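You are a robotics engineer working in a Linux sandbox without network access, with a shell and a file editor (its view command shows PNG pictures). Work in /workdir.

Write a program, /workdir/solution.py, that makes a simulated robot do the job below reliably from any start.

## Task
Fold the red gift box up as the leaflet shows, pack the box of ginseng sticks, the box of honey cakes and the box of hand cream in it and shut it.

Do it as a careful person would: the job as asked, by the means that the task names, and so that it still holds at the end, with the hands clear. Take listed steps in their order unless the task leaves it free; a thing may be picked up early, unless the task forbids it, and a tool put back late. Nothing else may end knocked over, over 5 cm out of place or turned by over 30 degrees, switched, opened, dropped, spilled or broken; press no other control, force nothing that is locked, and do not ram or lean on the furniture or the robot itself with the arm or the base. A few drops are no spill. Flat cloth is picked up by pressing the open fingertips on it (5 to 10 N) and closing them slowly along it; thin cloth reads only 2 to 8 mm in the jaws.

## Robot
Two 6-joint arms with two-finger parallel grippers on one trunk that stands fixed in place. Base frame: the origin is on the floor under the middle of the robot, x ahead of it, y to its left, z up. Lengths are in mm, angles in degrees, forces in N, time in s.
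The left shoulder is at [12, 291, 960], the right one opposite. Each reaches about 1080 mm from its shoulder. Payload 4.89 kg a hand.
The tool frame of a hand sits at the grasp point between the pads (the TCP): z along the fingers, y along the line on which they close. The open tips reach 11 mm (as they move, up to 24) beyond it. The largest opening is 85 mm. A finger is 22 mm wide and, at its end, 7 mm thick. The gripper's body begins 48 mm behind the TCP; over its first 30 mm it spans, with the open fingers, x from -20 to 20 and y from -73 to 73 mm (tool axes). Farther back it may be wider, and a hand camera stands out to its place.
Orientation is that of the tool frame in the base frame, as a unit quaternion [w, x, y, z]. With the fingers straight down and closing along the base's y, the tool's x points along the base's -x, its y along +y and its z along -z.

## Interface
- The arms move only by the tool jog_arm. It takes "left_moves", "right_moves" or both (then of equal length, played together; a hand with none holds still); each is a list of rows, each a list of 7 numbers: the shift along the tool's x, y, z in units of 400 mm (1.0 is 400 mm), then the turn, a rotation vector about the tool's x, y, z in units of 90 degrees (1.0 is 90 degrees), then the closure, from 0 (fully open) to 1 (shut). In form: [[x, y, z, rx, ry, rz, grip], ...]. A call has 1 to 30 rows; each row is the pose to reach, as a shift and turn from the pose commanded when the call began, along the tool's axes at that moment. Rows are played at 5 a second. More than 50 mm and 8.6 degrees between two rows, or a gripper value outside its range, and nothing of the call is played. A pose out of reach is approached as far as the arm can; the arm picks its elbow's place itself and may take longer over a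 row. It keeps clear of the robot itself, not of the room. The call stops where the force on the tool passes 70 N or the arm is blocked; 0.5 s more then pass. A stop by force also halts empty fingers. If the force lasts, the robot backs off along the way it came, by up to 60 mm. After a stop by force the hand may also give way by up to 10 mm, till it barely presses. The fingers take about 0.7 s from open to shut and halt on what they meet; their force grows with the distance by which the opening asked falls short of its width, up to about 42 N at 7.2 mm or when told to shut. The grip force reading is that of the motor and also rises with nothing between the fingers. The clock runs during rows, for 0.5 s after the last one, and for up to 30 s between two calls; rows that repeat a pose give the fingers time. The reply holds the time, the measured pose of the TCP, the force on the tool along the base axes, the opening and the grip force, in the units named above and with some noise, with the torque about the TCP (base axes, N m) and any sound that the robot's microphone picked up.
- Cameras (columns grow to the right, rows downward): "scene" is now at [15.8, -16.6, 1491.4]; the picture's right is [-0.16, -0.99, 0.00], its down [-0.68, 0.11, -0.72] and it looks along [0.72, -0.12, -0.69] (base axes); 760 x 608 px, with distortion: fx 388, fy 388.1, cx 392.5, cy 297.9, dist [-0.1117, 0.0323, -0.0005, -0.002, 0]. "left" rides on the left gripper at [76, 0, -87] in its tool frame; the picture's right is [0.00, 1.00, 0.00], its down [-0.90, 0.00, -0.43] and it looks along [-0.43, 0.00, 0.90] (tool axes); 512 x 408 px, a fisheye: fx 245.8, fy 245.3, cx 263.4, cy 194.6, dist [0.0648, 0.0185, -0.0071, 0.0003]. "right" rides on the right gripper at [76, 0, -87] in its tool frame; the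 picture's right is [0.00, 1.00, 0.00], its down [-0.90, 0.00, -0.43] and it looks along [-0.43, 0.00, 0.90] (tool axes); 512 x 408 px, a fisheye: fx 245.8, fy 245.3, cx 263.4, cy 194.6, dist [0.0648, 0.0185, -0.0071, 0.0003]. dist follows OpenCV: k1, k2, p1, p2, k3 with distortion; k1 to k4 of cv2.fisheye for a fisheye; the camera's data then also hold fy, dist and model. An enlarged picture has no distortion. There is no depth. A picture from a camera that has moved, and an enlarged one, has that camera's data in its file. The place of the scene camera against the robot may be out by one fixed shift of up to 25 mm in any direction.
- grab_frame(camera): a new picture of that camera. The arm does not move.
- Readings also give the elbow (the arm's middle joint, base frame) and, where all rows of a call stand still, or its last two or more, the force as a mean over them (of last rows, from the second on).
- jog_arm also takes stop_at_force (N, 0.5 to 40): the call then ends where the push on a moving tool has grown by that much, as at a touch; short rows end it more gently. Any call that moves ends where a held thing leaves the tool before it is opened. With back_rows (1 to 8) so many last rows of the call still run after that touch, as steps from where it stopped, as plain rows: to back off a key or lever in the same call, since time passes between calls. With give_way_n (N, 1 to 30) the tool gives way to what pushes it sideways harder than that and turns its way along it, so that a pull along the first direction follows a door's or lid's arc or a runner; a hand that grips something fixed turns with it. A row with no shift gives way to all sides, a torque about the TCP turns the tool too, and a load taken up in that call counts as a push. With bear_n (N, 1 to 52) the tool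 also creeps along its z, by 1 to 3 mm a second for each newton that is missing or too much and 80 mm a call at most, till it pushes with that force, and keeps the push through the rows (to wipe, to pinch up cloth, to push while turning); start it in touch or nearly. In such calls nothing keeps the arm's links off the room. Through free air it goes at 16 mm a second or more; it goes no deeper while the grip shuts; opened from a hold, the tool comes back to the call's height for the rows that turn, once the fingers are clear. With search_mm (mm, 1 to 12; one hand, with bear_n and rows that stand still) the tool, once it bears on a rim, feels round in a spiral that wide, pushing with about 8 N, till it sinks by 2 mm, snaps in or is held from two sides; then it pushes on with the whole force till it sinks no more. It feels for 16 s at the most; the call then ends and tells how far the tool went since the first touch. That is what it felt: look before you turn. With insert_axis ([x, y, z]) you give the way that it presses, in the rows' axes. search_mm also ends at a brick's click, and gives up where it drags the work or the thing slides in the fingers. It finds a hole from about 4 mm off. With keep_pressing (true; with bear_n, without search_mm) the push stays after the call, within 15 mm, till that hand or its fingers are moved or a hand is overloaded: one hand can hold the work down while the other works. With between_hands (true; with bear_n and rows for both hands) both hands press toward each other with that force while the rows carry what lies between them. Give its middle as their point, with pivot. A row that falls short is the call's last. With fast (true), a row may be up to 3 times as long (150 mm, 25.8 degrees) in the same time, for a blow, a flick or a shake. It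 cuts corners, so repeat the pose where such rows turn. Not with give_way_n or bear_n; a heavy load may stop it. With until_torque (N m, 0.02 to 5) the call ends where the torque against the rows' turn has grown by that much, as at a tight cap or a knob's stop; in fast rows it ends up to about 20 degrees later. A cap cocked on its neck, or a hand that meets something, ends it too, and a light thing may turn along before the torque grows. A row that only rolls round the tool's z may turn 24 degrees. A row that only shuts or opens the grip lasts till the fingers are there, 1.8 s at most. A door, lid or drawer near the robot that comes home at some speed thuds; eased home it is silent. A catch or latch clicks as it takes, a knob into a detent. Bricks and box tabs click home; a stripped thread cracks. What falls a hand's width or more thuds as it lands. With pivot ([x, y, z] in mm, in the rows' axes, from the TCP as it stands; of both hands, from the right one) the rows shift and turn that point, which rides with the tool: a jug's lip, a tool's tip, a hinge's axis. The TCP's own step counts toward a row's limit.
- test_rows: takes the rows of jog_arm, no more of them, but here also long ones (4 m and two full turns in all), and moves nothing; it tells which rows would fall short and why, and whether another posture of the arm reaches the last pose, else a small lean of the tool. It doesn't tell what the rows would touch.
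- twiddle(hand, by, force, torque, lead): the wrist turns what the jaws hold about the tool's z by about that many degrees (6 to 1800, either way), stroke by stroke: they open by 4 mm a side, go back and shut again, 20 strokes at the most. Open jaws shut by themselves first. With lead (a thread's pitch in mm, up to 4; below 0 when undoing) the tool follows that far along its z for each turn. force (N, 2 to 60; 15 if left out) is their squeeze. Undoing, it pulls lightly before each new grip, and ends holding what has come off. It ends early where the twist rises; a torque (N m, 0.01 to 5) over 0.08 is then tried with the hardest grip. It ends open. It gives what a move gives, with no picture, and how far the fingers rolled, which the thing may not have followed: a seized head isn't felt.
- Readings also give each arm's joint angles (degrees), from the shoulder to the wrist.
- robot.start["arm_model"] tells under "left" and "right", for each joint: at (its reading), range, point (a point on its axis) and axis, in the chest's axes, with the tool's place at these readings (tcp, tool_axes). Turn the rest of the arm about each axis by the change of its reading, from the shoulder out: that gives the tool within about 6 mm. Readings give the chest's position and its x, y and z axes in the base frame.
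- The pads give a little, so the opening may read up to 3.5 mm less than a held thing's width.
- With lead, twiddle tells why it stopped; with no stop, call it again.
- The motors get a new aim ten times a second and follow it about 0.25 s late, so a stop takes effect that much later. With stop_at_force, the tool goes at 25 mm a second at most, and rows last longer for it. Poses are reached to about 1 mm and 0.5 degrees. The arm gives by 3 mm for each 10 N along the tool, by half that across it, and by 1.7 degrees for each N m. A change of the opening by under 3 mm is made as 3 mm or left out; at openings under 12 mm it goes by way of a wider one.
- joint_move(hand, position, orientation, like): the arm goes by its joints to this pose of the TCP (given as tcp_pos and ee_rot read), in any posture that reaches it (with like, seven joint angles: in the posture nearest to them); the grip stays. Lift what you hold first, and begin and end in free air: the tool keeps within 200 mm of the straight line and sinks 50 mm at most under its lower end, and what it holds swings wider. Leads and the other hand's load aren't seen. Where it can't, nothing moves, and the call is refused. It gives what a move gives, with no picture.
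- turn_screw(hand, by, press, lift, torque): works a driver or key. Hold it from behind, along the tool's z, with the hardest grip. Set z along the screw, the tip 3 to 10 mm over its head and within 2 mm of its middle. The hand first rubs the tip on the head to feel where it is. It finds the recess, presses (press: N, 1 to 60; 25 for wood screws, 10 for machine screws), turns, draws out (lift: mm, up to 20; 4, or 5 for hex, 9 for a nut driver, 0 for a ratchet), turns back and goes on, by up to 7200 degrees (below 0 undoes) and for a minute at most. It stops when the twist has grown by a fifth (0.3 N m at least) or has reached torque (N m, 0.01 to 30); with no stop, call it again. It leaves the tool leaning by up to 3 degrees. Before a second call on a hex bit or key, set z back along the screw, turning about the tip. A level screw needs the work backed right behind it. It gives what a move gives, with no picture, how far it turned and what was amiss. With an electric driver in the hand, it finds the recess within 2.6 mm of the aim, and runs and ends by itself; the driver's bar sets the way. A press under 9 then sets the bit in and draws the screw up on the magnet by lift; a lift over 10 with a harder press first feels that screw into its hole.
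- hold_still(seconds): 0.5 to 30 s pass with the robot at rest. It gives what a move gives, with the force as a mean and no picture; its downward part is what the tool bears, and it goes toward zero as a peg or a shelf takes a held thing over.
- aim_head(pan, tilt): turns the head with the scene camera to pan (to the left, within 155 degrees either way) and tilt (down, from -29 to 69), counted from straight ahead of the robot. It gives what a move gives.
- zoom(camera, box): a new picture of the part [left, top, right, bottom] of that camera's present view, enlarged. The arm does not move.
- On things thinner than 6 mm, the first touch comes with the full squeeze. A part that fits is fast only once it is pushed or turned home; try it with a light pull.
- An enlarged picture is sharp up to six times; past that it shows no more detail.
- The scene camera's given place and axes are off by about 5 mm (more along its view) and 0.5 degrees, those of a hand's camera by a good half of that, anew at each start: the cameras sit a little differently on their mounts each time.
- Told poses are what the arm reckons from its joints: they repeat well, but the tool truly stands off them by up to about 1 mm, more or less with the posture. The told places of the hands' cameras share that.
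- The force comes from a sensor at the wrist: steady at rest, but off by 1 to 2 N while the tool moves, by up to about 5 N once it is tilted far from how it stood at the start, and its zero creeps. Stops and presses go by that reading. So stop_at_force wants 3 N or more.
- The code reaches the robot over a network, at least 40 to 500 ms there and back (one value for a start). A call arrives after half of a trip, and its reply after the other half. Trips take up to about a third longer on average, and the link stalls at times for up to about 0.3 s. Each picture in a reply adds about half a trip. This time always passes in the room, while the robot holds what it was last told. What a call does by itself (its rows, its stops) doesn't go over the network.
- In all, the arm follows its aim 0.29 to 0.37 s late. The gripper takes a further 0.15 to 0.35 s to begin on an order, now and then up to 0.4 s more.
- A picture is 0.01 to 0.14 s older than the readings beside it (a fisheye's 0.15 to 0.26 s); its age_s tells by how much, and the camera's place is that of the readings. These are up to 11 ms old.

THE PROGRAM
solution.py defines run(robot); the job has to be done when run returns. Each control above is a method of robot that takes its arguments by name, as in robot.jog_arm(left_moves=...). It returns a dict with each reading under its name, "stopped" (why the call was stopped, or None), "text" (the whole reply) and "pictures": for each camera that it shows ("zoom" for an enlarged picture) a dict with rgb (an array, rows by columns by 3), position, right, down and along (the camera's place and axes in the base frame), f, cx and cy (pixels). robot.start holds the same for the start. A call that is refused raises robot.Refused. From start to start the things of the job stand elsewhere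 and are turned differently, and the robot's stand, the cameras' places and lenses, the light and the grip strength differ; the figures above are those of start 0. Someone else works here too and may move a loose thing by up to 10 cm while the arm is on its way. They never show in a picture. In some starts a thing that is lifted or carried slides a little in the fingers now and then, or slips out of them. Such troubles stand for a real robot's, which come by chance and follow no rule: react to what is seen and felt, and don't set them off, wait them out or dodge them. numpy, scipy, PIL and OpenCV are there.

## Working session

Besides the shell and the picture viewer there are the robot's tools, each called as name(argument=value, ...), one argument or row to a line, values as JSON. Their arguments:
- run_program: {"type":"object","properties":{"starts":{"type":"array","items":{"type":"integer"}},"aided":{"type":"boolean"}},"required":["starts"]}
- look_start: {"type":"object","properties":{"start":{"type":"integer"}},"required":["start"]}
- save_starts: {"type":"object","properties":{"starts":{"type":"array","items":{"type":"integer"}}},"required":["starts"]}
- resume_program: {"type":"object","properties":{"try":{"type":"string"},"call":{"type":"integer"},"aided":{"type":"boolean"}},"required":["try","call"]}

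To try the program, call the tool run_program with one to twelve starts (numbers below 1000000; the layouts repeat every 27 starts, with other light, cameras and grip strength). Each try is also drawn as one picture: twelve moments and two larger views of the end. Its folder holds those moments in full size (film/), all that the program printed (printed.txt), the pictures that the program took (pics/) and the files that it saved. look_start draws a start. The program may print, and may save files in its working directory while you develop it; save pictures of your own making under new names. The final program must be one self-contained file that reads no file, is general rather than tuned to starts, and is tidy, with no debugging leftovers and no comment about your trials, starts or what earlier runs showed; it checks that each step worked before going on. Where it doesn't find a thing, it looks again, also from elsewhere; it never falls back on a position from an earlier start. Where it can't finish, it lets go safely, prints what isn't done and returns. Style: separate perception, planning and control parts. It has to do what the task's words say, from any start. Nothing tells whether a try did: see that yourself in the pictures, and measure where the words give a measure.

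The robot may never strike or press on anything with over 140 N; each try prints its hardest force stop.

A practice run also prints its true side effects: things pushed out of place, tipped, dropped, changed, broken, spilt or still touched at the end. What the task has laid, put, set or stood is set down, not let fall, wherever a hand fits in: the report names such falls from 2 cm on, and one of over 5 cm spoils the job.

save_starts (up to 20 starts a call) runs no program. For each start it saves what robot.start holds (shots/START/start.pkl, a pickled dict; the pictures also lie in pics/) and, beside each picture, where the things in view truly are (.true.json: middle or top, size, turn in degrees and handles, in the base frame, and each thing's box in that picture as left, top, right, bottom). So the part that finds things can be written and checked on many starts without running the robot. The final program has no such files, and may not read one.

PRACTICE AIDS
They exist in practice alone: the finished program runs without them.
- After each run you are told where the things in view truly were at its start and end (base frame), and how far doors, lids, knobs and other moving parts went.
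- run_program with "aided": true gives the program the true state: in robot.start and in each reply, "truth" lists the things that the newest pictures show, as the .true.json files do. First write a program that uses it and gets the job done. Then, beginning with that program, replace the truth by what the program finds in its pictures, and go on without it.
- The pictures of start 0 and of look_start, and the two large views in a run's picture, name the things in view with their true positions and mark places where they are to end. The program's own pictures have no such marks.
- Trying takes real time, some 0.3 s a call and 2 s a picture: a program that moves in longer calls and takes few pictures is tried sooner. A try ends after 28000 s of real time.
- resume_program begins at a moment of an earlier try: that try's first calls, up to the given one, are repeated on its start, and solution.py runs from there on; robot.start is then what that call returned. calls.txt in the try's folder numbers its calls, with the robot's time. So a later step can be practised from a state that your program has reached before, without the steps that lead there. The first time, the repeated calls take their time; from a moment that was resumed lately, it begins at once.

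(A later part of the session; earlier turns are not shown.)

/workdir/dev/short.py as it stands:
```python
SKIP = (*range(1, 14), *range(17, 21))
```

run_program(
  starts=[101,102,103,104,105,106,113,115,117,121],
  aided=true,
)

```text
start 101: the program ran to its end; ended at 241 s after 140 calls; force stops 0; side effects: none; picture: runs/040_start101/film.png
truly, at the start (base frame, mm): red gift box middle [773.0, -127.0, 726.0], turned -9.0 degrees; box of ginseng sticks middle [909.0, -428.0, 737.0], turned -56.0 degrees; red gift box inside top [774.0, -123.0, 728.0], turned -9.0 degrees; box of honey cakes middle [985.0, -376.0, 737.0], turned -56.0 degrees; box of hand cream middle [1061.0, -324.0, 737.0], turned -56.0 degrees; red gift box left lid wing middle [690.0, 80.0, 726.0], turned to 0.0 degrees (shut 90.0, open 0.0); red gift box left back ear middle [668.0, -14.0, 726.0], turned to 0.0 degrees (shut 90.0, open 0.0); red gift box lid middle [803.0, 62.0, 726.0], turned to -0.0 degrees (shut 90.0, open 0.0); red gift box left wall top middle [599.0, -99.0, 726.0], turned to 0.0 degrees (shut 90.0, open 0.0); red gift box left outer wall middle [639.0, -106.0, 726.0], turned to -0.0 degrees (shut 90.0, open 0.0); red gift box back wall middle [788.0, -32.0, 726.0], turned to -0.0 degrees (shut 90.0, open 0.0); red gift box left inner wall middle [559.0, -93.0, 726.0], turned to 0.0 degrees (shut 90.0, open 0.0); red gift box tuck flap middle [818.0, 152.0, 726.0], turned to -0.0 degrees (shut 90.0, open 0.0); red gift box left front ear middle [638.0, -202.0, 726.0], turned to -0.0 degrees (shut 90.0, open 0.0); red gift box right lid wing middle [917.0, 44.0, 726.0], turned to 0.0 degrees (shut 90.0, open 0.0); red gift box right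 back ear middle [908.0, -52.0, 726.0], turned to 0.0 degrees (shut 90.0, open 0.0)
truly, at the end (base frame, mm): red gift box middle [582.0, 60.0, 726.0], turned -89.0 degrees; box of ginseng sticks middle [580.0, 66.0, 736.0], turned -89.0 degrees; red gift box inside top [586.0, 60.0, 728.0], turned -89.0 degrees; box of honey cakes middle [579.0, 64.0, 753.0], turned -88.0 degrees; box of hand cream middle [578.0, 61.0, 770.0], turned -89.0 degrees; red gift box left inner wall middle [579.0, 277.0, 727.0], turned to 0.0 degrees (shut 90.0, open 0.0); red gift box left wall top middle [579.0, 237.0, 727.0], turned to 0.0 degrees (shut 90.0, open 0.0); red gift box left outer wall middle [580.0, 196.0, 726.0], turned to 0.0 degrees (shut 90.0, open 0.0); red gift box left front ear middle [485.0, 180.0, 727.0], turned to 0.0 degrees (shut 90.0, open 0.0); red gift box left back ear middle [675.0, 183.0, 727.0], turned to 0.1 degrees (shut 90.0, open 0.0); red gift box right inner wall middle [585.0, -157.0, 727.0], turned to -0.0 degrees (shut 90.0, open 0.0); red gift box left lid wing middle [771.0, 178.0, 727.0], turned to 0.0 degrees (shut 90.0, open 0.0); red gift box right wall top middle [584.0, -117.0, 727.0], turned to 0.1 degrees (shut 90.0, open 0.0); red gift box front wall middle [486.0, 59.0, 727.0], turned to 0.0 degrees (shut 90.0, open 0.0); red gift box back wall middle [679.0, 61.0, 726.0], turned to -0.0 degrees (shut 90.0, open 0.0); red gift box right outer wall middle [584.0, -76.0, 726.0], turned to 0.0 degrees (shut 90.0, open 0.0)
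truly, parts that move: red gift box left lid wing turns from 90 (shut) to 0 (open) degrees: 0 at the start, 0 to 0 on the way, 0 at the end; red gift box left back ear turns from 90 (shut) to 0 (open) degrees: 0 at the start, 0 to 0.2 on the way, 0.1 at the end; red gift box lid turns from 90 (shut) to 0 (open) degrees: -0 at the start, -0 to -0 on the way, 0 at the end; red gift box left wall top turns from 90 (shut) to 0 (open) degrees: 0 at the start, 0 to 0 on the way, 0 at the end; red gift box left outer wall turns from 90 (shut) to 0 (open) degrees: -0 at the start, -0 to -0 on the way, 0 at the end; red gift box back wall turns from 90 (shut) to 0 (open) degrees: -0 at the start, -0 to -0 on the way, -0 at the end; red gift box left inner wall turns from 90 (shut) to 0 (open) degrees: 0 at the start, 0 to 0 on the way, 0 at the end; red gift box tuck flap turns from 90 (shut) to 0 (open) degrees: -0 at the start, -0 to -0 on the way, 0 at the end
The gift box is folded, packed and shut.

start 102: the program ran to its end; ended at 236 s after 175 calls; force stops 0; side effects: none; picture: runs/040_start102/film.png
truly, at the start (base frame, mm): red gift box middle [706.0, -192.0, 726.0], turned -67.0 degrees; box of ginseng sticks middle [951.0, -425.0, 737.0], turned -47.0 degrees; red gift box inside top [709.0, -191.0, 728.0], turned -67.0 degrees; box of honey cakes middle [1019.0, -363.0, 737.0], turned -47.0 degrees; box of hand cream middle [1087.0, -300.0, 737.0], turned -47.0 degrees; red gift box left inner wall middle [621.0, 8.0, 726.0], turned to 0.0 degrees (shut 90.0, open 0.0); red gift box left wall top middle [637.0, -30.0, 726.0], turned to 0.0 degrees (shut 90.0, open 0.0); red gift box left outer wall middle [653.0, -67.0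, 726.0], turned to -0.0 degrees (shut 90.0, open 0.0); red gift box right front ear middle [666.0, -341.0, 726.0], turned to -0.0 degrees (shut 90.0, open 0.0); red gift box left front ear middle [571.0, -118.0, 726.0], turned to -0.0 degrees (shut 90.0, open 0.0); red gift box left back ear middle [746.0, -43.0, 726.0], turned to 0.0 degrees (shut 90.0, open 0.0); red gift box right inner wall middle [791.0, -392.0, 726.0], turned to 0.0 degrees (shut 90.0, open 0.0); red gift box right wall top middle [775.0, -355.0, 726.0], turned to 0.0 degrees (shut 90.0, open 0.0); red gift box right outer wall middle [759.0, -318.0, 726.0], turned to -0.0 degrees (shut 90.0, open 0.0); red gift box front wall middle [617.0, -230.0, 726.0], turned to -0.0 degrees (shut 90.0, open 0.0); red gift box left lid wing middle [837.0, -12.0, 726.0], turned to 0.0 degrees (shut 90.0, open 0.0)
truly, at the end (base frame, mm): red gift box middle [586.0, 59.0, 726.0], turned -90.0 degrees; box of ginseng sticks middle [583.0, 65.0, 736.0], turned -89.0 degrees; red gift box inside top [590.0, 59.0, 728.0], turned -90.0 degrees; box of honey cakes middle [583.0, 69.0, 753.0], turned -89.0 degrees; box of hand cream middle [582.0, 61.0, 770.0], turned -89.0 degrees; red gift box left inner wall middle [584.0, 276.0, 727.0], turned to 0.0 degrees (shut 90.0, open 0.0); red gift box left wall top middle [584.0, 236.0, 727.0], turned to 0.0 degrees (shut 90.0, open 0.0); red gift box left outer wall middle [585.0, 195.0, 727.0], turned to 0.0 degrees (shut 90.0, open 0.0); red gift box left front ear middle [490.0, 180.0, 727.0], turned to 0.1 degrees (shut 90.0, open 0.0); red gift box left back ear middle [680.0, 181.0, 727.0], turned to 0.0 degrees (shut 90.0, open 0.0); red gift box right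 inner wall middle [588.0, -158.0, 727.0], turned to 0.0 degrees (shut 90.0, open 0.0); red gift box left lid wing middle [776.0, 176.0, 727.0], turned to 0.0 degrees (shut 90.0, open 0.0); red gift box right wall top middle [587.0, -118.0, 727.0], turned to 0.0 degrees (shut 90.0, open 0.0); red gift box front wall middle [490.0, 58.0, 727.0], turned to 0.0 degrees (shut 90.0, open 0.0); red gift box back wall middle [682.0, 60.0, 726.0], turned to -0.0 degrees (shut 90.0, open 0.0); red gift box right outer wall middle [587.0, -77.0, 726.0], turned to 0.0 degrees (shut 90.0, open 0.0)
truly, parts that move: red gift box left inner wall turns from 90 (shut) to 0 (open) degrees: 0 at the start, 0 to 0 on the way, 0 at the end; red gift box left wall top turns from 90 (shut) to 0 (open) degrees: 0 at the start, 0 to 0 on the way, 0 at the end; red gift box left outer wall turns from 90 (shut) to 0 (open) degrees: -0 at the start, -0 to -0 on the way, 0 at the end; red gift box right front ear turns from 90 (shut) to 0 (open) degrees: -0 at the start, -0 to -0 on the way, 0 at the end; red gift box left front ear turns from 90 (shut) to 0 (open) degrees: -0 at the start, -0 to 0.1 on the way, 0.1 at the end; red gift box left back ear turns from 90 (shut) to 0 (open) degrees: 0 at the start, 0 to 0 on the way, 0 at the end; red gift box right inner wall turns from 90 (shut) to 0 (open) degrees: 0 at the start, 0 to 0 on the way, 0 at the end; red gift box right wall top turns from 90 (shut) to 0 (open) degrees: 0 at the start, 0 to 0 on the way, 0 at the end
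The gift box is folded, packed and shut.

start 103: the program ran to its end; ended at 147 s after 111 calls; force stops 0; side effects: none; picture: runs/040_start103/film.png
truly, at the start (base frame, mm): red gift box middle [668.0, -80.0, 726.0], turned -45.0 degrees; box of ginseng sticks middle [991.0, -467.0, 737.0], turned -27.0 degrees; red gift box inside top [671.0, -77.0, 728.0], turned -45.0 degrees; box of honey cakes middle [1033.0, -385.0, 737.0], turned -27.0 degrees; box of hand cream middle [1075.0, -304.0, 737.0], turned -27.0 degrees; red gift box left back ear middle [650.0, 73.0, 726.0], turned to 0.0 degrees (shut 90.0, open 0.0); red gift box left outer wall middle [572.0, 17.0, 726.0], turned to -0.0 degrees (shut 90.0, open 0.0); red gift box left wall top middle [544.0, 46.0, 726.0], turned to 0.0 degrees (shut 90.0, open 0.0); red gift box back wall middle [737.0, -12.0, 726.0], turned to -0.0 degrees (shut 90.0, open 0.0); red gift box left lid wing middle [723.0, 136.0, 726.0], turned to 0.0 degrees (shut 90.0, open 0.0); red gift box left inner wall middle [515.0, 74.0, 726.0], turned to 0.0 degrees (shut 90.0, open 0.0); red gift box lid middle [804.0, 54.0, 726.0], turned to -0.0 degrees (shut 90.0, open 0.0); red gift box left front ear middle [515.0, -61.0, 726.0], turned to -0.0 degrees (shut 90.0, open 0.0); red gift box front wall middle [599.0, -148.0, 726.0], turned to 0.0 degrees (shut 90.0, open 0.0); red gift box right front ear middle [685.0, -234.0, 726.0], turned to -0.0 degrees (shut 90.0, open 0.0); red gift box right back ear middle [821.0, -100.0, 726.0], turned to 0.0 degrees (shut 90.0, open 0.0)
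truly, at the end (base frame, mm): red gift box middle [585.0, 58.0, 726.0], turned -90.0 degrees; box of ginseng sticks middle [582.0, 66.0, 736.0], turned -88.0 degrees; red gift box inside top [589.0, 58.0, 728.0], turned -90.0 degrees; box of honey cakes middle [583.0, 62.0, 753.0], turned -89.0 degrees; box of hand cream middle [583.0, 61.0, 770.0], turned -90.0 degrees; red gift box left inner wall middle [584.0, 275.0, 727.0], turned to 0.0 degrees (shut 90.0, open 0.0); red gift box left wall top middle [584.0, 235.0, 727.0], turned to 0.4 degrees (shut 90.0, open 0.0); red gift box left outer wall middle [584.0, 194.0, 726.0], turned to 0.0 degrees (shut 90.0, open 0.0); red gift box left front ear middle [489.0, 179.0, 727.0], turned to 0.0 degrees (shut 90.0, open 0.0); red gift box left back ear middle [679.0, 180.0, 727.0], turned to 0.0 degrees (shut 90.0, open 0.0); red gift box right inner wall middle [587.0, -159.0, 727.0], turned to 0.0 degrees (shut 90.0, open 0.0); red gift box left lid wing middle [775.0, 174.0, 727.0], turned to 0.0 degrees (shut 90.0, open 0.0); red gift box right wall top middle [586.0, -119.0, 727.0], turned to 0.0 degrees (shut 90.0, open 0.0); red gift box front wall middle [489.0, 57.0, 727.0], turned to 0.0 degrees (shut 90.0, open 0.0); red gift box back wall middle [682.0, 59.0, 726.0], turned to -0.0 degrees (shut 90.0, open 0.0); red gift box right outer wall middle [586.0, -78.0, 727.0], turned to 0.0 degrees (shut 90.0, open 0.0)
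truly, parts that move: red gift box left back ear turns from 90 (shut) to 0 (open) degrees: 0 at the start, 0 to 0 on the way, 0 at the end; red gift box left outer wall turns from 90 (shut) to 0 (open) degrees: -0 at the start, -0 to -0 on the way, 0 at the end; red gift box left wall top turns from 90 (shut) to 0 (open) degrees: 0 at the start, 0 to 0.4 on the way, 0.4 at the end; red gift box back wall turns from 90 (shut) to 0 (open) degrees: -0 at the start, -0 to -0 on the way, -0 at the end; red gift box left lid wing turns from 90 (shut) to 0 (open) degrees: 0 at the start, 0 to 0 on the way, 0 at the end; red gift box left inner wall turns from 90 (shut) to 0 (open) degrees: 0 at the start, 0 to 0 on the way, 0 at the end; red gift box lid turns from 90 (shut) to 0 (open) degrees: -0 at the start, -0 to -0 on the way, 0 at the end; red gift box left front ear turns from 90 (shut) to 0 (open) degrees: -0 at the start, -0 to -0 on the way, 0 at the end
The gift box is folded, packed and shut.

start 104: the program ran to its end; ended at 188 s after 122 calls; force stops 0; side effects: none; picture: runs/040_start104/film.png
truly, at the start (base frame, mm): red gift box middle [683.0, -105.0, 726.0], turned -19.0 degrees; box of ginseng sticks middle [944.0, -451.0, 737.0], turned -34.0 degrees; red gift box inside top [684.0, -101.0, 728.0], turned -19.0 degrees; box of honey cakes middle [996.0, -375.0, 737.0], turned -34.0 degrees; box of hand cream middle [1048.0, -299.0, 737.0], turned -34.0 degrees; red gift box left back ear middle [600.0, 25.0, 726.0], turned to 0.0 degrees (shut 90.0, open 0.0); red gift box left wall top middle [516.0, -46.0, 726.0], turned to 0.0 degrees (shut 90.0, open 0.0); red gift box left outer wall middle [555.0, -60.0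, 726.0], turned to -0.0 degrees (shut 90.0, open 0.0); red gift box left inner wall middle [478.0, -33.0, 726.0], turned to 0.0 degrees (shut 90.0, open 0.0); red gift box left lid wing middle [638.0, 113.0, 726.0], turned to 0.0 degrees (shut 90.0, open 0.0); red gift box back wall middle [715.0, -14.0, 726.0], turned to -0.0 degrees (shut 90.0, open 0.0); red gift box left front ear middle [537.0, -154.0, 726.0], turned to -0.0 degrees (shut 90.0, open 0.0); red gift box lid middle [747.0, 75.0, 726.0], turned to -0.0 degrees (shut 90.0, open 0.0); red gift box front wall middle [651.0, -196.0, 726.0], turned to 0.0 degrees (shut 90.0, open 0.0); red gift box tuck flap middle [777.0, 161.0, 726.0], turned to -0.0 degrees (shut 90.0, open 0.0); red gift box right back ear middle [829.0, -56.0, 726.0], turned to 0.0 degrees (shut 90.0, open 0.0)
truly, at the end (base frame, mm): red gift box middle [581.0, 60.0, 726.0], turned -89.0 degrees; box of ginseng sticks middle [579.0, 65.0, 736.0], turned -87.0 degrees; red gift box inside top [585.0, 60.0, 728.0], turned -89.0 degrees; box of honey cakes middle [578.0, 64.0, 753.0], turned -88.0 degrees; box of hand cream middle [578.0, 62.0, 770.0], turned -89.0 degrees; red gift box left inner wall middle [577.0, 277.0, 727.0], turned to 0.0 degrees (shut 90.0, open 0.0); red gift box left wall top middle [578.0, 237.0, 727.0], turned to 0.0 degrees (shut 90.0, open 0.0); red gift box left outer wall middle [578.0, 196.0, 726.0], turned to 0.0 degrees (shut 90.0, open 0.0); red gift box left front ear middle [484.0, 180.0, 727.0], turned to 0.0 degrees (shut 90.0, open 0.0); red gift box left back ear middle [674.0, 183.0, 727.0], turned to 0.0 degrees (shut 90.0, open 0.0); red gift box right inner wall middle [585.0, -157.0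, 727.0], turned to 0.0 degrees (shut 90.0, open 0.0); red gift box left lid wing middle [770.0, 178.0, 727.0], turned to 0.0 degrees (shut 90.0, open 0.0); red gift box right wall top middle [584.0, -117.0, 727.0], turned to 0.0 degrees (shut 90.0, open 0.0); red gift box front wall middle [485.0, 58.0, 727.0], turned to 0.0 degrees (shut 90.0, open 0.0); red gift box back wall middle [678.0, 62.0, 727.0], turned to 0.0 degrees (shut 90.0, open 0.0); red gift box right outer wall middle [583.0, -76.0, 726.0], turned to -0.0 degrees (shut 90.0, open 0.0)
truly, parts that move: red gift box left back ear turns from 90 (shut) to 0 (open) degrees: 0 at the start, 0 to 0.1 on the way, 0 at the end; red gift box left wall top turns from 90 (shut) to 0 (open) degrees: 0 at the start, 0 to 0 on the way, 0 at the end; red gift box left outer wall turns from 90 (shut) to 0 (open) degrees: -0 at the start, -0 to -0 on the way, 0 at the end; red gift box left inner wall turns from 90 (shut) to 0 (open) degrees: 0 at the start, 0 to 0 on the way, 0 at the end; red gift box left lid wing turns from 90 (shut) to 0 (open) degrees: 0 at the start, 0 to 0 on the way, 0 at the end; red gift box back wall turns from 90 (shut) to 0 (open) degrees: -0 at the start, -0 to -0 on the way, 0 at the end; red gift box left front ear turns from 90 (shut) to 0 (open) degrees: -0 at the start, -0 to -0 on the way, 0 at the end; red gift box lid turns from 90 (shut) to 0 (open) degrees: -0 at the start, -0 to -0 on the way, -0 at the end
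The gift box is folded, packed and shut.

start 105: the program ran to its end; ended at 232 s after 161 calls; force stops 0; side effects: none; picture: runs/040_start105/film.png
truly, at the start (base frame, mm): red gift box middle [716.0, -84.0, 726.0], turned -20.0 degrees; box of ginseng sticks middle [960.0, -410.0, 737.0], turned -35.0 degrees; red gift box inside top [718.0, -80.0, 728.0], turned -20.0 degrees; box of honey cakes middle [1013.0, -334.0, 737.0], turned -35.0 degrees; box of hand cream middle [1065.0, -259.0, 737.0], turned -35.0 degrees; red gift box left back ear middle [635.0, 47.0, 726.0], turned to 0.0 degrees (shut 90.0, open 0.0); red gift box left lid wing middle [675.0, 135.0, 726.0], turned to 0.0 degrees (shut 90.0, open 0.0); red gift box left outer wall middle [589.0, -37.0, 726.0], turned to -0.0 degrees (shut 90.0, open 0.0); red gift box back wall middle [750.0, 6.0, 726.0], turned to -0.0 degrees (shut 90.0, open 0.0); red gift box left wall top middle [550.0, -23.0, 726.0], turned to 0.0 degrees (shut 90.0, open 0.0); red gift box lid middle [783.0, 95.0, 726.0], turned to -0.0 degrees (shut 90.0, open 0.0); red gift box left inner wall middle [513.0, -9.0, 726.0], turned to 0.0 degrees (shut 90.0, open 0.0); red gift box left front ear middle [570.0, -131.0, 726.0], turned to -0.0 degrees (shut 90.0, open 0.0); red gift box tuck flap middle [814.0, 181.0, 726.0], turned to -0.0 degrees (shut 90.0, open 0.0); red gift box front wall middle [683.0, -175.0, 726.0], turned to 0.0 degrees (shut 90.0, open 0.0); red gift box right back ear middle [863.0, -37.0, 726.0], turned to 0.0 degrees (shut 90.0, open 0.0)
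truly, at the end (base frame, mm): red gift box middle [581.0, 59.0, 726.0], turned -89.0 degrees; box of ginseng sticks middle [578.0, 66.0, 736.0], turned -88.0 degrees; red gift box inside top [585.0, 59.0, 728.0], turned -89.0 degrees; box of honey cakes middle [1013.0, -334.0, 737.0], turned -35.0 degrees; box of hand cream middle [1065.0, -259.0, 737.0], turned -35.0 degrees; red gift box left inner wall middle [577.0, 276.0, 727.0], turned to 0.0 degrees (shut 90.0, open 0.0); red gift box right inner wall middle [585.0, -158.0, 727.0], turned to -0.0 degrees (shut 90.0, open 0.0); red gift box left wall top middle [578.0, 236.0, 727.0], turned to 0.0 degrees (shut 90.0, open 0.0); red gift box right wall top middle [584.0, -118.0, 727.0], turned to 0.0 degrees (shut 90.0, open 0.0); red gift box left outer wall middle [579.0, 195.0, 727.0], turned to 0.0 degrees (shut 90.0, open 0.0); red gift box right outer wall middle [584.0, -77.0, 726.0], turned to -0.0 degrees (shut 90.0, open 0.0); red gift box right front ear middle [488.0, -64.0, 727.0], turned to 0.0 degrees (shut 90.0, open 0.0); red gift box left front ear middle [484.0, 179.0, 727.0], turned to 0.0 degrees (shut 90.0, open 0.0); red gift box left back ear middle [674.0, 182.0, 727.0], turned to 0.0 degrees (shut 90.0, open 0.0); red gift box right back ear middle [678.0, -61.0, 727.0], turned to 0.0 degrees (shut 90.0, open 0.0); red gift box left lid wing middle [770.0, 178.0, 727.0], turned to 0.0 degrees (shut 90.0, open 0.0)
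truly, parts that move: red gift box left back ear turns from 90 (shut) to 0 (open) degrees: 0 at the start, 0 to 0 on the way, 0 at the end; red gift box left lid wing turns from 90 (shut) to 0 (open) degrees: 0 at the start, 0 to 0 on the way, 0 at the end; red gift box left outer wall turns from 90 (shut) to 0 (open) degrees: -0 at the start, -0 to -0 on the way, 0 at the end; red gift box back wall turns from 90 (shut) to 0 (open) degrees: -0 at the start, -0 to -0 on the way, 0 at the end; red gift box left wall top turns from 90 (shut) to 0 (open) degrees: 0 at the start, 0 to 0 on the way, 0 at the end; red gift box lid turns from 90 (shut) to 0 (open) degrees: -0 at the start, -0 to -0 on the way, -0 at the end; red gift box left inner wall turns from 90 (shut) to 0 (open) degrees: 0 at the start, 0 to 0 on the way, 0 at the end; red gift box left front ear turns from 90 (shut) to 0 (open) degrees: -0 at the start, -0 to -0 on the way, 0 at the end
Could not pack the box of honey cakes: it doesn't stay in its place
Could not pack the box of honey cakes: it doesn't stay in its place
Could not pack the box of honey cakes: it doesn't stay in its place
Could not pack the box of honey cakes: it doesn't stay in its place
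Not done: pack the box of honey cakes; pack the box of hand cream; turn in the right wing; turn in the left wing; crease the flap; shut the lid

start 106: the program ran to its end; ended at 245 s after 172 calls; force stops 0; side effects: none; picture: runs/040_start106/film.png
truly, at the start (base frame, mm): red gift box middle [665.0, -160.0, 726.0], turned -52.0 degrees; box of ginseng sticks middle [959.0, -400.0, 737.0], turned -39.0 degrees; red gift box inside top [669.0, -158.0, 728.0], turned -52.0 degrees; box of honey cakes middle [1017.0, -329.0, 737.0], turned -39.0 degrees; box of hand cream middle [1075.0, -258.0, 737.0], turned -39.0 degrees; red gift box left lid wing middle [744.0, 49.0, 726.0], turned to 0.0 degrees (shut 90.0, open 0.0); red gift box left back ear middle [665.0, -6.0, 726.0], turned to 0.0 degrees (shut 90.0, open 0.0); red gift box left inner wall middle [531.0, 10.0, 726.0], turned to 0.0 degrees (shut 90.0, open 0.0); red gift box left wall top middle [556.0, -22.0, 726.0], turned to 0.0 degrees (shut 90.0, open 0.0); red gift box right front ear middle [666.0, -314.0, 726.0], turned to -0.0 degrees (shut 90.0, open 0.0); red gift box left outer wall middle [581.0, -54.0, 726.0], turned to -0.0 degrees (shut 90.0, open 0.0); red gift box front wall middle [590.0, -220.0, 726.0], turned to -0.0 degrees (shut 90.0, open 0.0); red gift box lid middle [816.0, -41.0, 726.0], turned to -0.0 degrees (shut 90.0, open 0.0); red gift box back wall middle [741.0, -100.0, 726.0], turned to -0.0 degrees (shut 90.0, open 0.0); red gift box left front ear middle [516.0, -124.0, 726.0], turned to -0.0 degrees (shut 90.0, open 0.0); red gift box right outer wall middle [750.0, -267.0, 726.0], turned to -0.0 degrees (shut 90.0, open 0.0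)
truly, at the end (base frame, mm): red gift box middle [585.0, 57.0, 726.0], turned -90.0 degrees; box of ginseng sticks middle [582.0, 64.0, 736.0], turned -87.0 degrees; red gift box inside top [589.0, 58.0, 728.0], turned -90.0 degrees; box of honey cakes middle [1017.0, -329.0, 737.0], turned -39.0 degrees; box of hand cream middle [1075.0, -258.0, 737.0], turned -39.0 degrees; red gift box right inner wall middle [586.0, -160.0, 727.0], turned to 0.0 degrees (shut 90.0, open 0.0); red gift box left inner wall middle [583.0, 275.0, 727.0], turned to 0.0 degrees (shut 90.0, open 0.0); red gift box right wall top middle [586.0, -119.0, 727.0], turned to 0.0 degrees (shut 90.0, open 0.0); red gift box left wall top middle [583.0, 234.0, 727.0], turned to 0.0 degrees (shut 90.0, open 0.0); red gift box right outer wall middle [586.0, -79.0, 727.0], turned to 0.0 degrees (shut 90.0, open 0.0); red gift box left outer wall middle [584.0, 193.0, 727.0], turned to 0.0 degrees (shut 90.0, open 0.0); red gift box right front ear middle [491.0, -65.0, 727.0], turned to 0.0 degrees (shut 90.0, open 0.0); red gift box left front ear middle [489.0, 178.0, 727.0], turned to 0.0 degrees (shut 90.0, open 0.0); red gift box right back ear middle [681.0, -63.0, 727.0], turned to 0.0 degrees (shut 90.0, open 0.0); red gift box left back ear middle [679.0, 180.0, 727.0], turned to 0.0 degrees (shut 90.0, open 0.0); red gift box front wall middle [489.0, 57.0, 727.0], turned to 0.0 degrees (shut 90.0, open 0.0)
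truly, parts that move: red gift box left lid wing turns from 90 (shut) to 0 (open) degrees: 0 at the start, 0 to 0 on the way, 0 at the end; red gift box left back ear turns from 90 (shut) to 0 (open) degrees: 0 at the start, 0 to 0 on the way, 0 at the end; red gift box left inner wall turns from 90 (shut) to 0 (open) degrees: 0 at the start, 0 to 0 on the way, 0 at the end; red gift box left wall top turns from 90 (shut) to 0 (open) degrees: 0 at the start, 0 to 0 on the way, 0 at the end; red gift box right front ear turns from 90 (shut) to 0 (open) degrees: -0 at the start, -0 to -0 on the way, 0 at the end; red gift box left outer wall turns from 90 (shut) to 0 (open) degrees: -0 at the start, -0 to -0 on the way, 0 at the end; red gift box front wall turns from 90 (shut) to 0 (open) degrees: -0 at the start, -0 to -0 on the way, 0 at the end; red gift box lid turns from 90 (shut) to 0 (open) degrees: -0 at the start, -0 to -0 on the way, 0 at the end
Could not pack the box of honey cakes: it doesn't stay in its place
Could not pack the box of honey cakes: it doesn't stay in its place
Could not pack the box of honey cakes: it doesn't stay in its place
Could not pack the box of honey cakes: it doesn't stay in its place
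Not done: pack the box of honey cakes; pack the box of hand cream; turn in the right wing; turn in the left wing; crease the flap; shut the lid

start 113: the program ran to its end; ended at 145 s after 116 calls; force stops 0; side effects: none; picture: runs/040_start113/film.png
truly, at the start (base frame, mm): red gift box middle [680.0, -145.0, 726.0], turned -20.0 degrees; box of ginseng sticks middle [966.0, -414.0, 737.0], turned -29.0 degrees; red gift box inside top [682.0, -141.0, 728.0], turned -20.0 degrees; box of honey cakes middle [1010.0, -333.0, 737.0], turned -29.0 degrees; box of hand cream middle [1054.0, -252.0, 737.0], turned -29.0 degrees; red gift box left lid wing middle [636.0, 74.0, 726.0], turned to 0.0 degrees (shut 90.0, open 0.0); red gift box left back ear middle [598.0, -14.0, 726.0], turned to 0.0 degrees (shut 90.0, open 0.0); red gift box left inner wall middle [476.0, -72.0, 726.0], turned to 0.0 degrees (shut 90.0, open 0.0); red gift box left wall top middle [514.0, -85.0, 726.0], turned to 0.0 degrees (shut 90.0, open 0.0); red gift box lid middle [745.0, 36.0, 726.0], turned to -0.0 degrees (shut 90.0, open 0.0); red gift box left outer wall middle [552.0, -99.0, 726.0], turned to -0.0 degrees (shut 90.0, open 0.0); red gift box tuck flap middle [775.0, 122.0, 726.0], turned to -0.0 degrees (shut 90.0, open 0.0); red gift box back wall middle [713.0, -54.0, 726.0], turned to -0.0 degrees (shut 90.0, open 0.0); red gift box left front ear middle [534.0, -194.0, 726.0], turned to -0.0 degrees (shut 90.0, open 0.0); red gift box front wall middle [648.0, -235.0, 726.0], turned to 0.0 degrees (shut 90.0, open 0.0); red gift box right front ear middle [763.0, -275.0, 726.0], turned to -0.0 degrees (shut 90.0, open 0.0)
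truly, at the end (base frame, mm): red gift box middle [582.0, 59.0, 726.0], turned -89.0 degrees; box of ginseng sticks middle [580.0, 67.0, 736.0], turned -89.0 degrees; red gift box inside top [586.0, 59.0, 728.0], turned -89.0 degrees; box of honey cakes middle [580.0, 62.0, 753.0], turned -88.0 degrees; box of hand cream middle [580.0, 60.0, 770.0], turned -90.0 degrees; red gift box left inner wall middle [580.0, 276.0, 727.0], turned to 0.0 degrees (shut 90.0, open 0.0); red gift box left wall top middle [580.0, 236.0, 727.0], turned to 0.0 degrees (shut 90.0, open 0.0); red gift box left outer wall middle [581.0, 195.0, 727.0], turned to 0.0 degrees (shut 90.0, open 0.0); red gift box left front ear middle [486.0, 180.0, 727.0], turned to 0.0 degrees (shut 90.0, open 0.0); red gift box left back ear middle [676.0, 182.0, 727.0], turned to 0.2 degrees (shut 90.0, open 0.0); red gift box right inner wall middle [585.0, -158.0, 727.0], turned to 0.0 degrees (shut 90.0, open 0.0); red gift box left lid wing middle [772.0, 177.0, 727.0], turned to 0.0 degrees (shut 90.0, open 0.0); red gift box right wall top middle [585.0, -118.0, 727.0], turned to 0.0 degrees (shut 90.0, open 0.0); red gift box front wall middle [486.0, 58.0, 727.0], turned to 0.0 degrees (shut 90.0, open 0.0); red gift box back wall middle [679.0, 60.0, 727.0], turned to 0.0 degrees (shut 90.0, open 0.0); red gift box right outer wall middle [584.0, -77.0, 727.0], turned to 0.0 degrees (shut 90.0, open 0.0)
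truly, parts that move: red gift box left lid wing turns from 90 (shut) to 0 (open) degrees: 0 at the start, 0 to 0 on the way, 0 at the end; red gift box left back ear turns from 90 (shut) to 0 (open) degrees: 0 at the start, 0 to 0.2 on the way, 0.2 at the end; red gift box left inner wall turns from 90 (shut) to 0 (open) degrees: 0 at the start, 0 to 0 on the way, 0 at the end; red gift box left wall top turns from 90 (shut) to 0 (open) degrees: 0 at the start, 0 to 0 on the way, 0 at the end; red gift box lid turns from 90 (shut) to 0 (open) degrees: -0 at the start, -0 to -0 on the way, -0 at the end; red gift box left outer wall turns from 90 (shut) to 0 (open) degrees: -0 at the start, -0 to -0 on the way, 0 at the end; red gift box tuck flap turns from 90 (shut) to 0 (open) degrees: -0 at the start, -0 to -0 on the way, 0 at the end; red gift box back wall turns from 90 (shut) to 0 (open) degrees: -0 at the start, -0 to -0 on the way, 0 at the end
The gift box is folded, packed and shut.

start 115: the program ran to its end; ended at 163 s after 120 calls; force stops 0; side effects: none; picture: runs/040_start115/film.png
truly, at the start (base frame, mm): red gift box middle [693.0, -179.0, 726.0], turned -47.0 degrees; box of ginseng sticks middle [951.0, -442.0, 737.0], turned -45.0 degrees; red gift box inside top [696.0, -176.0, 728.0], turned -47.0 degrees; box of honey cakes middle [1016.0, -377.0, 737.0], turned -45.0 degrees; box of hand cream middle [1081.0, -311.0, 737.0], turned -45.0 degrees; red gift box left inner wall middle [545.0, -20.0, 726.0], turned to 0.0 degrees (shut 90.0, open 0.0); red gift box left wall top middle [572.0, -49.0, 726.0], turned to 0.0 degrees (shut 90.0, open 0.0); red gift box left outer wall middle [600.0, -79.0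, 726.0], turned to -0.0 degrees (shut 90.0, open 0.0); red gift box left back ear middle [680.0, -25.0, 726.0], turned to 0.0 degrees (shut 90.0, open 0.0); red gift box right front ear middle [706.0, -333.0, 726.0], turned to -0.0 degrees (shut 90.0, open 0.0); red gift box left lid wing middle [754.0, 36.0, 726.0], turned to 0.0 degrees (shut 90.0, open 0.0); red gift box left front ear middle [540.0, -155.0, 726.0], turned to -0.0 degrees (shut 90.0, open 0.0); red gift box front wall middle [622.0, -244.0, 726.0], turned to -0.0 degrees (shut 90.0, open 0.0); red gift box back wall middle [764.0, -113.0, 726.0], turned to -0.0 degrees (shut 90.0, open 0.0); red gift box lid middle [833.0, -48.0, 726.0], turned to -0.0 degrees (shut 90.0, open 0.0); red gift box right outer wall middle [785.0, -278.0, 726.0], turned to -0.0 degrees (shut 90.0, open 0.0)
truly, at the end (base frame, mm): red gift box middle [585.0, 58.0, 726.0], turned -90.0 degrees; box of ginseng sticks middle [582.0, 63.0, 736.0], turned -89.0 degrees; red gift box inside top [589.0, 58.0, 728.0], turned -90.0 degrees; box of honey cakes middle [583.0, 60.0, 753.0], turned -89.0 degrees; box of hand cream middle [581.0, 59.0, 770.0], turned -90.0 degrees; red gift box left inner wall middle [584.0, 275.0, 727.0], turned to 0.0 degrees (shut 90.0, open 0.0); red gift box left wall top middle [584.0, 235.0, 727.0], turned to 0.0 degrees (shut 90.0, open 0.0); red gift box left outer wall middle [584.0, 194.0, 727.0], turned to 0.0 degrees (shut 90.0, open 0.0); red gift box left front ear middle [489.0, 179.0, 727.0], turned to 0.0 degrees (shut 90.0, open 0.0); red gift box left back ear middle [679.0, 180.0, 727.0], turned to 0.0 degrees (shut 90.0, open 0.0); red gift box right inner wall middle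 [586.0, -159.0, 727.0], turned to 0.0 degrees (shut 90.0, open 0.0); red gift box left lid wing middle [775.0, 174.0, 727.0], turned to 0.0 degrees (shut 90.0, open 0.0); red gift box right wall top middle [586.0, -119.0, 727.0], turned to 0.0 degrees (shut 90.0, open 0.0); red gift box front wall middle [489.0, 57.0, 727.0], turned to 0.0 degrees (shut 90.0, open 0.0); red gift box back wall middle [682.0, 58.0, 726.0], turned to -0.0 degrees (shut 90.0, open 0.0); red gift box right outer wall middle [586.0, -78.0, 727.0], turned to 0.0 degrees (shut 90.0, open 0.0)
truly, parts that move: red gift box left inner wall turns from 90 (shut) to 0 (open) degrees: 0 at the start, 0 to 0 on the way, 0 at the end; red gift box left wall top turns from 90 (shut) to 0 (open) degrees: 0 at the start, 0 to 0 on the way, 0 at the end; red gift box left outer wall turns from 90 (shut) to 0 (open) degrees: -0 at the start, -0 to -0 on the way, 0 at the end; red gift box left back ear turns from 90 (shut) to 0 (open) degrees: 0 at the start, 0 to 0 on the way, 0 at the end; red gift box right front ear turns from 90 (shut) to 0 (open) degrees: -0 at the start, -0 to -0 on the way, 0 at the end; red gift box left lid wing turns from 90 (shut) to 0 (open) degrees: 0 at the start, 0 to 0 on the way, 0 at the end; red gift box left front ear turns from 90 (shut) to 0 (open) degrees: -0 at the start, -0 to -0 on the way, 0 at the end; red gift box front wall turns from 90 (shut) to 0 (open) degrees: -0 at the start, -0 to -0 on the way, 0 at the end
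The gift box is folded, packed and shut.

start 117: the program ran to its end; ended at 200 s after 131 calls; force stops 0; side effects: none; picture: runs/040_start117/film.png
truly, at the start (base frame, mm): red gift box middle [746.0, -85.0, 726.0], turned -25.0 degrees; box of ginseng sticks middle [939.0, -398.0, 737.0], turned -55.0 degrees; red gift box inside top [748.0, -82.0, 728.0], turned -25.0 degrees; box of honey cakes middle [1015.0, -346.0, 737.0], turned -55.0 degrees; box of hand cream middle [1091.0, -294.0, 737.0], turned -55.0 degrees; red gift box left inner wall middle [550.0, 7.0, 726.0], turned to 0.0 degrees (shut 90.0, open 0.0); red gift box left wall top middle [586.0, -10.0, 726.0], turned to 0.0 degrees (shut 90.0, open 0.0); red gift box left outer wall middle [623.0, -27.0, 726.0], turned to -0.0 degrees (shut 90.0, open 0.0); red gift box left back ear middle [677.0, 53.0, 726.0], turned to 0.0 degrees (shut 90.0, open 0.0); red gift box left lid wing middle [723.0, 137.0, 726.0], turned to 0.0 degrees (shut 90.0, open 0.0); red gift box left front ear middle [595.0, -119.0, 726.0], turned to -0.0 degrees (shut 90.0, open 0.0); red gift box back wall middle [787.0, 2.0, 726.0], turned to -0.0 degrees (shut 90.0, open 0.0); red gift box front wall middle [705.0, -172.0, 726.0], turned to 0.0 degrees (shut 90.0, open 0.0); red gift box lid middle [828.0, 88.0, 726.0], turned to -0.0 degrees (shut 90.0, open 0.0); red gift box right front ear middle [815.0, -223.0, 726.0], turned to -0.0 degrees (shut 90.0, open 0.0); red gift box tuck flap middle [866.0, 171.0, 726.0], turned to -0.0 degrees (shut 90.0, open 0.0)
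truly, at the end (base frame, mm): red gift box middle [581.0, 60.0, 726.0], turned -89.0 degrees; box of ginseng sticks middle [578.0, 67.0, 736.0], turned -89.0 degrees; red gift box inside top [585.0, 60.0, 728.0], turned -89.0 degrees; box of honey cakes middle [578.0, 63.0, 753.0], turned -89.0 degrees; box of hand cream middle [1091.0, -294.0, 737.0], turned -55.0 degrees; red gift box left inner wall middle [578.0, 277.0, 727.0], turned to 0.0 degrees (shut 90.0, open 0.0); red gift box right inner wall middle [584.0, -157.0, 727.0], turned to 0.0 degrees (shut 90.0, open 0.0); red gift box left wall top middle [578.0, 237.0, 727.0], turned to 0.0 degrees (shut 90.0, open 0.0); red gift box right wall top middle [583.0, -117.0, 727.0], turned to 0.0 degrees (shut 90.0, open 0.0); red gift box left outer wall middle [579.0, 196.0, 726.0], turned to 0.0 degrees (shut 90.0, open 0.0); red gift box right outer wall middle [583.0, -76.0, 726.0], turned to -0.0 degrees (shut 90.0, open 0.0); red gift box right front ear middle [488.0, -62.0, 727.0], turned to 0.0 degrees (shut 90.0, open 0.0); red gift box left front ear middle [484.0, 180.0, 727.0], turned to 0.0 degrees (shut 90.0, open 0.0); red gift box left back ear middle [674.0, 183.0, 727.0], turned to 0.1 degrees (shut 90.0, open 0.0); red gift box right back ear middle [678.0, -60.0, 727.0], turned to 0.0 degrees (shut 90.0, open 0.0); red gift box left lid wing middle [770.0, 178.0, 727.0], turned to 0.0 degrees (shut 90.0, open 0.0)
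truly, parts that move: red gift box left inner wall turns from 90 (shut) to 0 (open) degrees: 0 at the start, 0 to 0 on the way, 0 at the end; red gift box left wall top turns from 90 (shut) to 0 (open) degrees: 0 at the start, 0 to 0 on the way, 0 at the end; red gift box left outer wall turns from 90 (shut) to 0 (open) degrees: -0 at the start, -0 to -0 on the way, 0 at the end; red gift box left back ear turns from 90 (shut) to 0 (open) degrees: 0 at the start, 0 to 0.2 on the way, 0.1 at the end; red gift box left lid wing turns from 90 (shut) to 0 (open) degrees: 0 at the start, 0 to 0 on the way, 0 at the end; red gift box left front ear turns from 90 (shut) to 0 (open) degrees: -0 at the start, -0 to -0 on the way, 0 at the end; red gift box back wall turns from 90 (shut) to 0 (open) degrees: -0 at the start, -0 to -0 on the way, -0 at the end; red gift box front wall turns from 90 (shut) to 0 (open) degrees: 0 at the start, 0 to 0 on the way, 0 at the end
Could not pack the box of honey cakes: it isn't seen in the box
Could not pack the box of honey cakes: it is nowhere to be seen
Could not pack the box of honey cakes: it isn't under the hand
Could not pack the box of honey cakes: it is nowhere to be seen
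Not done: pack the box of honey cakes; pack the box of hand cream; turn in the right wing; turn in the left wing; crease the flap; shut the lid

start 121: the program ran to its end; ended at 145 s after 117 calls; force stops 0; side effects: none; picture: runs/040_start121/film.png
truly, at the start (base frame, mm): red gift box middle [645.0, -133.0, 726.0], turned -34.0 degrees; box of ginseng sticks middle [979.0, -481.0, 737.0], turned -26.0 degrees; red gift box inside top [647.0, -130.0, 728.0], turned -34.0 degrees; box of honey cakes middle [1019.0, -398.0, 737.0], turned -26.0 degrees; box of hand cream middle [1059.0, -315.0, 737.0], turned -26.0 degrees; red gift box left lid wing middle [657.0, 90.0, 726.0], turned to 0.0 degrees (shut 90.0, open 0.0); red gift box left back ear middle [598.0, 14.0, 726.0], turned to 0.0 degrees (shut 90.0, open 0.0); red gift box lid middle [753.0, 25.0, 726.0], turned to -0.0 degrees (shut 90.0, open 0.0); red gift box back wall middle [699.0, -53.0, 726.0], turned to -0.0 degrees (shut 90.0, open 0.0); red gift box left outer wall middle [532.0, -56.0, 726.0], turned to -0.0 degrees (shut 90.0, open 0.0); red gift box tuck flap middle [804.0, 100.0, 726.0], turned to -0.0 degrees (shut 90.0, open 0.0); red gift box left wall top middle [499.0, -33.0, 726.0], turned to 0.0 degrees (shut 90.0, open 0.0); red gift box left inner wall middle [465.0, -10.0, 726.0], turned to 0.0 degrees (shut 90.0, open 0.0); red gift box front wall middle [590.0, -212.0, 726.0], turned to -0.0 degrees (shut 90.0, open 0.0); red gift box right lid wing middle [847.0, -40.0, 726.0], turned to 0.0 degrees (shut 90.0, open 0.0); red gift box right back ear middle [798.0, -123.0, 726.0], turned to 0.0 degrees (shut 90.0, open 0.0)
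truly, at the end (base frame, mm): red gift box middle [581.0, 60.0, 726.0], turned -89.0 degrees; box of ginseng sticks middle [577.0, 71.0, 736.0], turned -88.0 degrees; red gift box inside top [585.0, 60.0, 728.0], turned -89.0 degrees; box of honey cakes middle [579.0, 64.0, 753.0], turned -88.0 degrees; box of hand cream middle [577.0, 63.0, 770.0], turned -90.0 degrees; red gift box left inner wall middle [577.0, 277.0, 727.0], turned to 0.0 degrees (shut 90.0, open 0.0); red gift box left wall top middle [578.0, 236.0, 727.0], turned to 0.0 degrees (shut 90.0, open 0.0); red gift box left outer wall middle [579.0, 196.0, 726.0], turned to 0.0 degrees (shut 90.0, open 0.0); red gift box left front ear middle [484.0, 179.0, 727.0], turned to 0.0 degrees (shut 90.0, open 0.0); red gift box left back ear middle [674.0, 183.0, 727.0], turned to 0.1 degrees (shut 90.0, open 0.0); red gift box right inner wall middle [585.0, -157.0, 727.0], turned to 0.0 degrees (shut 90.0, open 0.0); red gift box left lid wing middle [770.0, 178.0, 727.0], turned to 0.0 degrees (shut 90.0, open 0.0); red gift box right wall top middle [584.0, -117.0, 727.0], turned to 0.0 degrees (shut 90.0, open 0.0); red gift box front wall middle [485.0, 58.0, 727.0], turned to 0.0 degrees (shut 90.0, open 0.0); red gift box back wall middle [678.0, 61.0, 726.0], turned to -0.0 degrees (shut 90.0, open 0.0); red gift box right outer wall middle [584.0, -76.0, 726.0], turned to -0.0 degrees (shut 90.0, open 0.0)
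truly, parts that move: red gift box left lid wing turns from 90 (shut) to 0 (open) degrees: 0 at the start, 0 to 0 on the way, 0 at the end; red gift box left back ear turns from 90 (shut) to 0 (open) degrees: 0 at the start, 0 to 0.1 on the way, 0.1 at the end; red gift box lid turns from 90 (shut) to 0 (open) degrees: -0 at the start, -0 to -0 on the way, 0 at the end; red gift box back wall turns from 90 (shut) to 0 (open) degrees: -0 at the start, -0 to -0 on the way, -0 at the end; red gift box left outer wall turns from 90 (shut) to 0 (open) degrees: -0 at the start, -0 to -0 on the way, 0 at the end; red gift box tuck flap turns from 90 (shut) to 0 (open) degrees: -0 at the start, -0 to -0 on the way, 0 at the end; red gift box left wall top turns from 90 (shut) to 0 (open) degrees: 0 at the start, 0 to 0 on the way, 0 at the end; red gift box left inner wall turns from 90 (shut) to 0 (open) degrees: 0 at the start, 0 to 0 on the way, 0 at the end
The gift box is folded, packed and shut.
```

```bash
cd /workdir; for n in 101 102 103 104 105 106 113 115 117 121; do f=runs/040_start$n/log.txt; echo "-- $n slides:$(grep -c 'slide:1[0-9] ' $f) lands:$(grep -c 'land:3' $f) $(grep CAL $f | cut -c1-170)"; grep "right r200" $f | awk '{printf "%s:", $2; for(i=1;i<=NF;i++) if($i ~ /ERR|None/) {for(j=i;j<=NF;j++) printf "%s ", $j; break}; printf "| "}' | cut -c1-330; echo; done
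```

```text
-- 101 slides:2 lands:2   CAL [581.1  59.1 724.4] -89.3 ERR[ 0.9 -0.9 -0.6] y-0.3 scene[6.92, 19.76, 0.19, -0.19, -0.44, 0.51] left[2.82, 2.74, -3.6, -0.13, 0.02, -0.33] right[-1.51, 2.77, -4.68
ginse:ERR[1.8 0.9] y0.8 | ginse:ERR[0.1 0.7] y0.5 | honey:ERR[ 1.7 -0.8] y0.2 | honey:ERR[2.2 0.1] y0.2 | hand:ERR[3.1 0. ] y0.1 | hand:ERR[2.5 0.6] y0.1 | hand:ERR[ 1.3 -0.8] y-0.6 | hand:ERR[ 0.2 -0.2] y-0.4 | 

-- 102 slides:4 lands:4   CAL [585.2  58.7 724.9] -89.7 ERR[ 0.3 -0.8 -0.1] y0.3 scene[-17.97, 21.26, 5.49, -0.34, -0.18, -0.31] left[4.51, 3.01, 0.54, -0.27, 0.15, -0.38] right[1.6, -1.04, -0.4
ginse:ERR[0.3 0.6] y-1.0 | ginse:ERR[-1.5 0.6] y0.5 | honey:ERR[ 0.5 -0.8] y-0.2 | honey:ERR[ 6.8 -0.3] y-0.3 | honey:ERR[10. -0.2] y-0.5 | hand:ERR[ 1.8 -0.7] y-0.7 | hand:ERR[ 1.3 -0.3] y-0.6 | hand:ERR[ 0.2 -0.2] y0.1 | hand:ERR[-1.1 0. ] y0.6 | 

-- 103 slides:1 lands:1   CAL [585.1  58.5 724.5] -89.7 ERR[-0.5  0.1 -0.5] y0.3 scene[6.83, -3.84, 9.24, 0.29, 0.3, 0.28] left[0.39, 1.85, -2.03, 0.17, 0.32, -0.12] right[-2.66, 1.98, -6.71, 0.
ginse:ERR[2.4 1.4] y-0.7 | ginse:ERR[0.4 0.7] y-0.5 | honey:ERR[ 1.4 -0.1] y-0.3 | honey:ERR[1.3 0.2] y-0.3 | hand:ERR[1.7 1.1] y-0.4 | hand:ERR[0.7 0.7] y-0.1 | 

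-- 104 slides:1 lands:1   CAL [581.6  59.8 724.8] -88.7 ERR[ 0.3  0.6 -0.2] y0.3 scene[16.6, 14.67, 7.39, -0.17, 0.08, -0.27] left[1.85, 0.75, 2.18, -0.17, 0.01, -0.08] right[1.13, 0.75, 3.16, -
ginse:ERR[1.2 2.4] y0.3 | ginse:ERR[0.9 1.5] y-0.7 | ginse:ERR[0.3 1.6] y-0.4 | honey:ERR[1.5 1.3] y0.0 | honey:ERR[0.1 1.4] y-0.0 | hand:ERR[2.2 1.6] y-0.2 | hand:ERR[0.3 1.3] y-0.1 | 

-- 105 slides:1 lands:1   CAL [581.   60.7 724.8] -89.1 ERR[-0.7  0.  -0.2] y-0.1 scene[13.14, -0.65, 20.11, 0.1, -0.02, 0.13] left[3.8, 0.19, -6.36, 0.18, 0.16, -0.08] right[0.76, 1.01, 2.49, 0
ginse:ERR[1.2 2.1] y0.2 | ginse:ERR[-0.5 2.2] y0.3 | honey:ERR[0.8 1. ] y0.0 | honey:None None | honey:ERR[0.6 0.5] y0.3 | honey:None None | honey:ERR[0.4 0.4] y0.2 | honey:None None | honey:ERR[-0.8 0.4] y0.2 | honey:None None | honey:ERR[0.9 0.5] y0.0 | honey:None None | honey:ERR[-1.1 0.6] y-0.1 | honey:None None | honey:ERR[

-- 106 slides:2 lands:2   CAL [584.9  57.2 724.6] -89.7 ERR[-0.2 -0.1 -0.4] y0.3 scene[-0.88, -1.87, 13.51, -0.22, 0.03, -0.46] left[1.43, 3.01, 1.38, -0.25, 0.07, 0.1] right[-2.52, 1.76, -5.81,
ginse:ERR[1.4 1.1] y-1.6 | ginse:ERR[-0.3 0.5] y-0.4 | honey:ERR[-0.5 0.1] y-0.5 | honey:None None | honey:ERR[ 1.2 -0.1] y-0.5 | honey:None None | honey:ERR[ 1.2 -0.1] y-0.4 | honey:None None | honey:ERR[0.9 0.2] y-0.7 | honey:None None | honey:ERR[0.9 0.1] y-0.6 | honey:None None | honey:ERR[ 1.3 -0.1] y-0.4 | honey:None None 

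-- 113 slides:1 lands:1   CAL [581.1  59.3 724.3] -89.4 ERR[-0.3 -0.9 -0.7] y-0.4 scene[-16.1, 16.62, 0.39, -0.18, -0.32, -0.56] left[1.7, 0.39, 1.15, -0.12, 0.31, -0.22] right[-3.11, -0.81, 5.0
ginse:ERR[1.1 2. ] y0.4 | ginse:ERR[-1.1 1.3] y0.5 | honey:ERR[-0.1 0.1] y0.2 | honey:ERR[0.3 0. ] y0.2 | hand:ERR[1.2 1.7] y-0.1 | hand:ERR[0.3 0.1] y-0.1 | 

-- 115 slides:1 lands:1   CAL [585.   57.8 725.1] -89.8 ERR[ 0.2 -0.   0.1] y0.2 scene[-11.86, -7.83, 24.94, -0.17, -0.36, -0.25] left[0.57, -0.54, 1.37, -0.19, 0.71, -0.1] right[-0.22, 1.88, -3
ginse:ERR[0.8 1.9] y0.0 | ginse:ERR[0.2 1.6] y0.4 | honey:ERR[0.8 1.1] y0.0 | honey:ERR[6.1 0.7] y0.0 | hand:ERR[2.7 1.9] y0.4 | hand:ERR[ 0.7 -0.7] y0.0 | hand:ERR[0.4 1. ] y-0.5 | hand:ERR[-0.6 0.8] y-0.5 | 

-- 117 slides:1 lands:1   CAL [581.   60.5 725. ] -89.2 ERR[-0.5  0.  -0. ] y-0.2 scene[-2.62, -1.78, 25.69, -0.14, -0.16, 0.13] left[2.95, -0.2, 5.72, 0.07, 0.09, 0.22] right[-1.95, 2.11, -4.26
ginse:ERR[1.9 2.1] y-0.4 | ginse:ERR[0.7 1.1] y-0.0 | honey:ERR[1.1 0.3] y-0.4 | honey:ERR[5.8 0.4] y-0.5 | honey:None None | honey:None None | honey:None None | honey:None None | honey:None None | 

-- 121 slides:1 lands:1   CAL [581.7  60.3 724.5] -88.8 ERR[-0.3  0.7 -0.5] y0.2 scene[9.97, 1.99, 9.54, -0.16, -0.03, -0.17] left[2.59, 2.42, -4.03, -0.01, -0.15, 0.27] right[0.57, -0.22, 4.54,
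ginse:ERR[4.2 4.2] y0.4 | ginse:ERR[0.6 1.9] y0.4 | honey:ERR[2.1 1.8] y0.4 | honey:ERR[-0. 1.4] y0.4 | hand:ERR[3.7 3.5] y0.4 | hand:ERR[0.7 1.3] y0.4 | 
```

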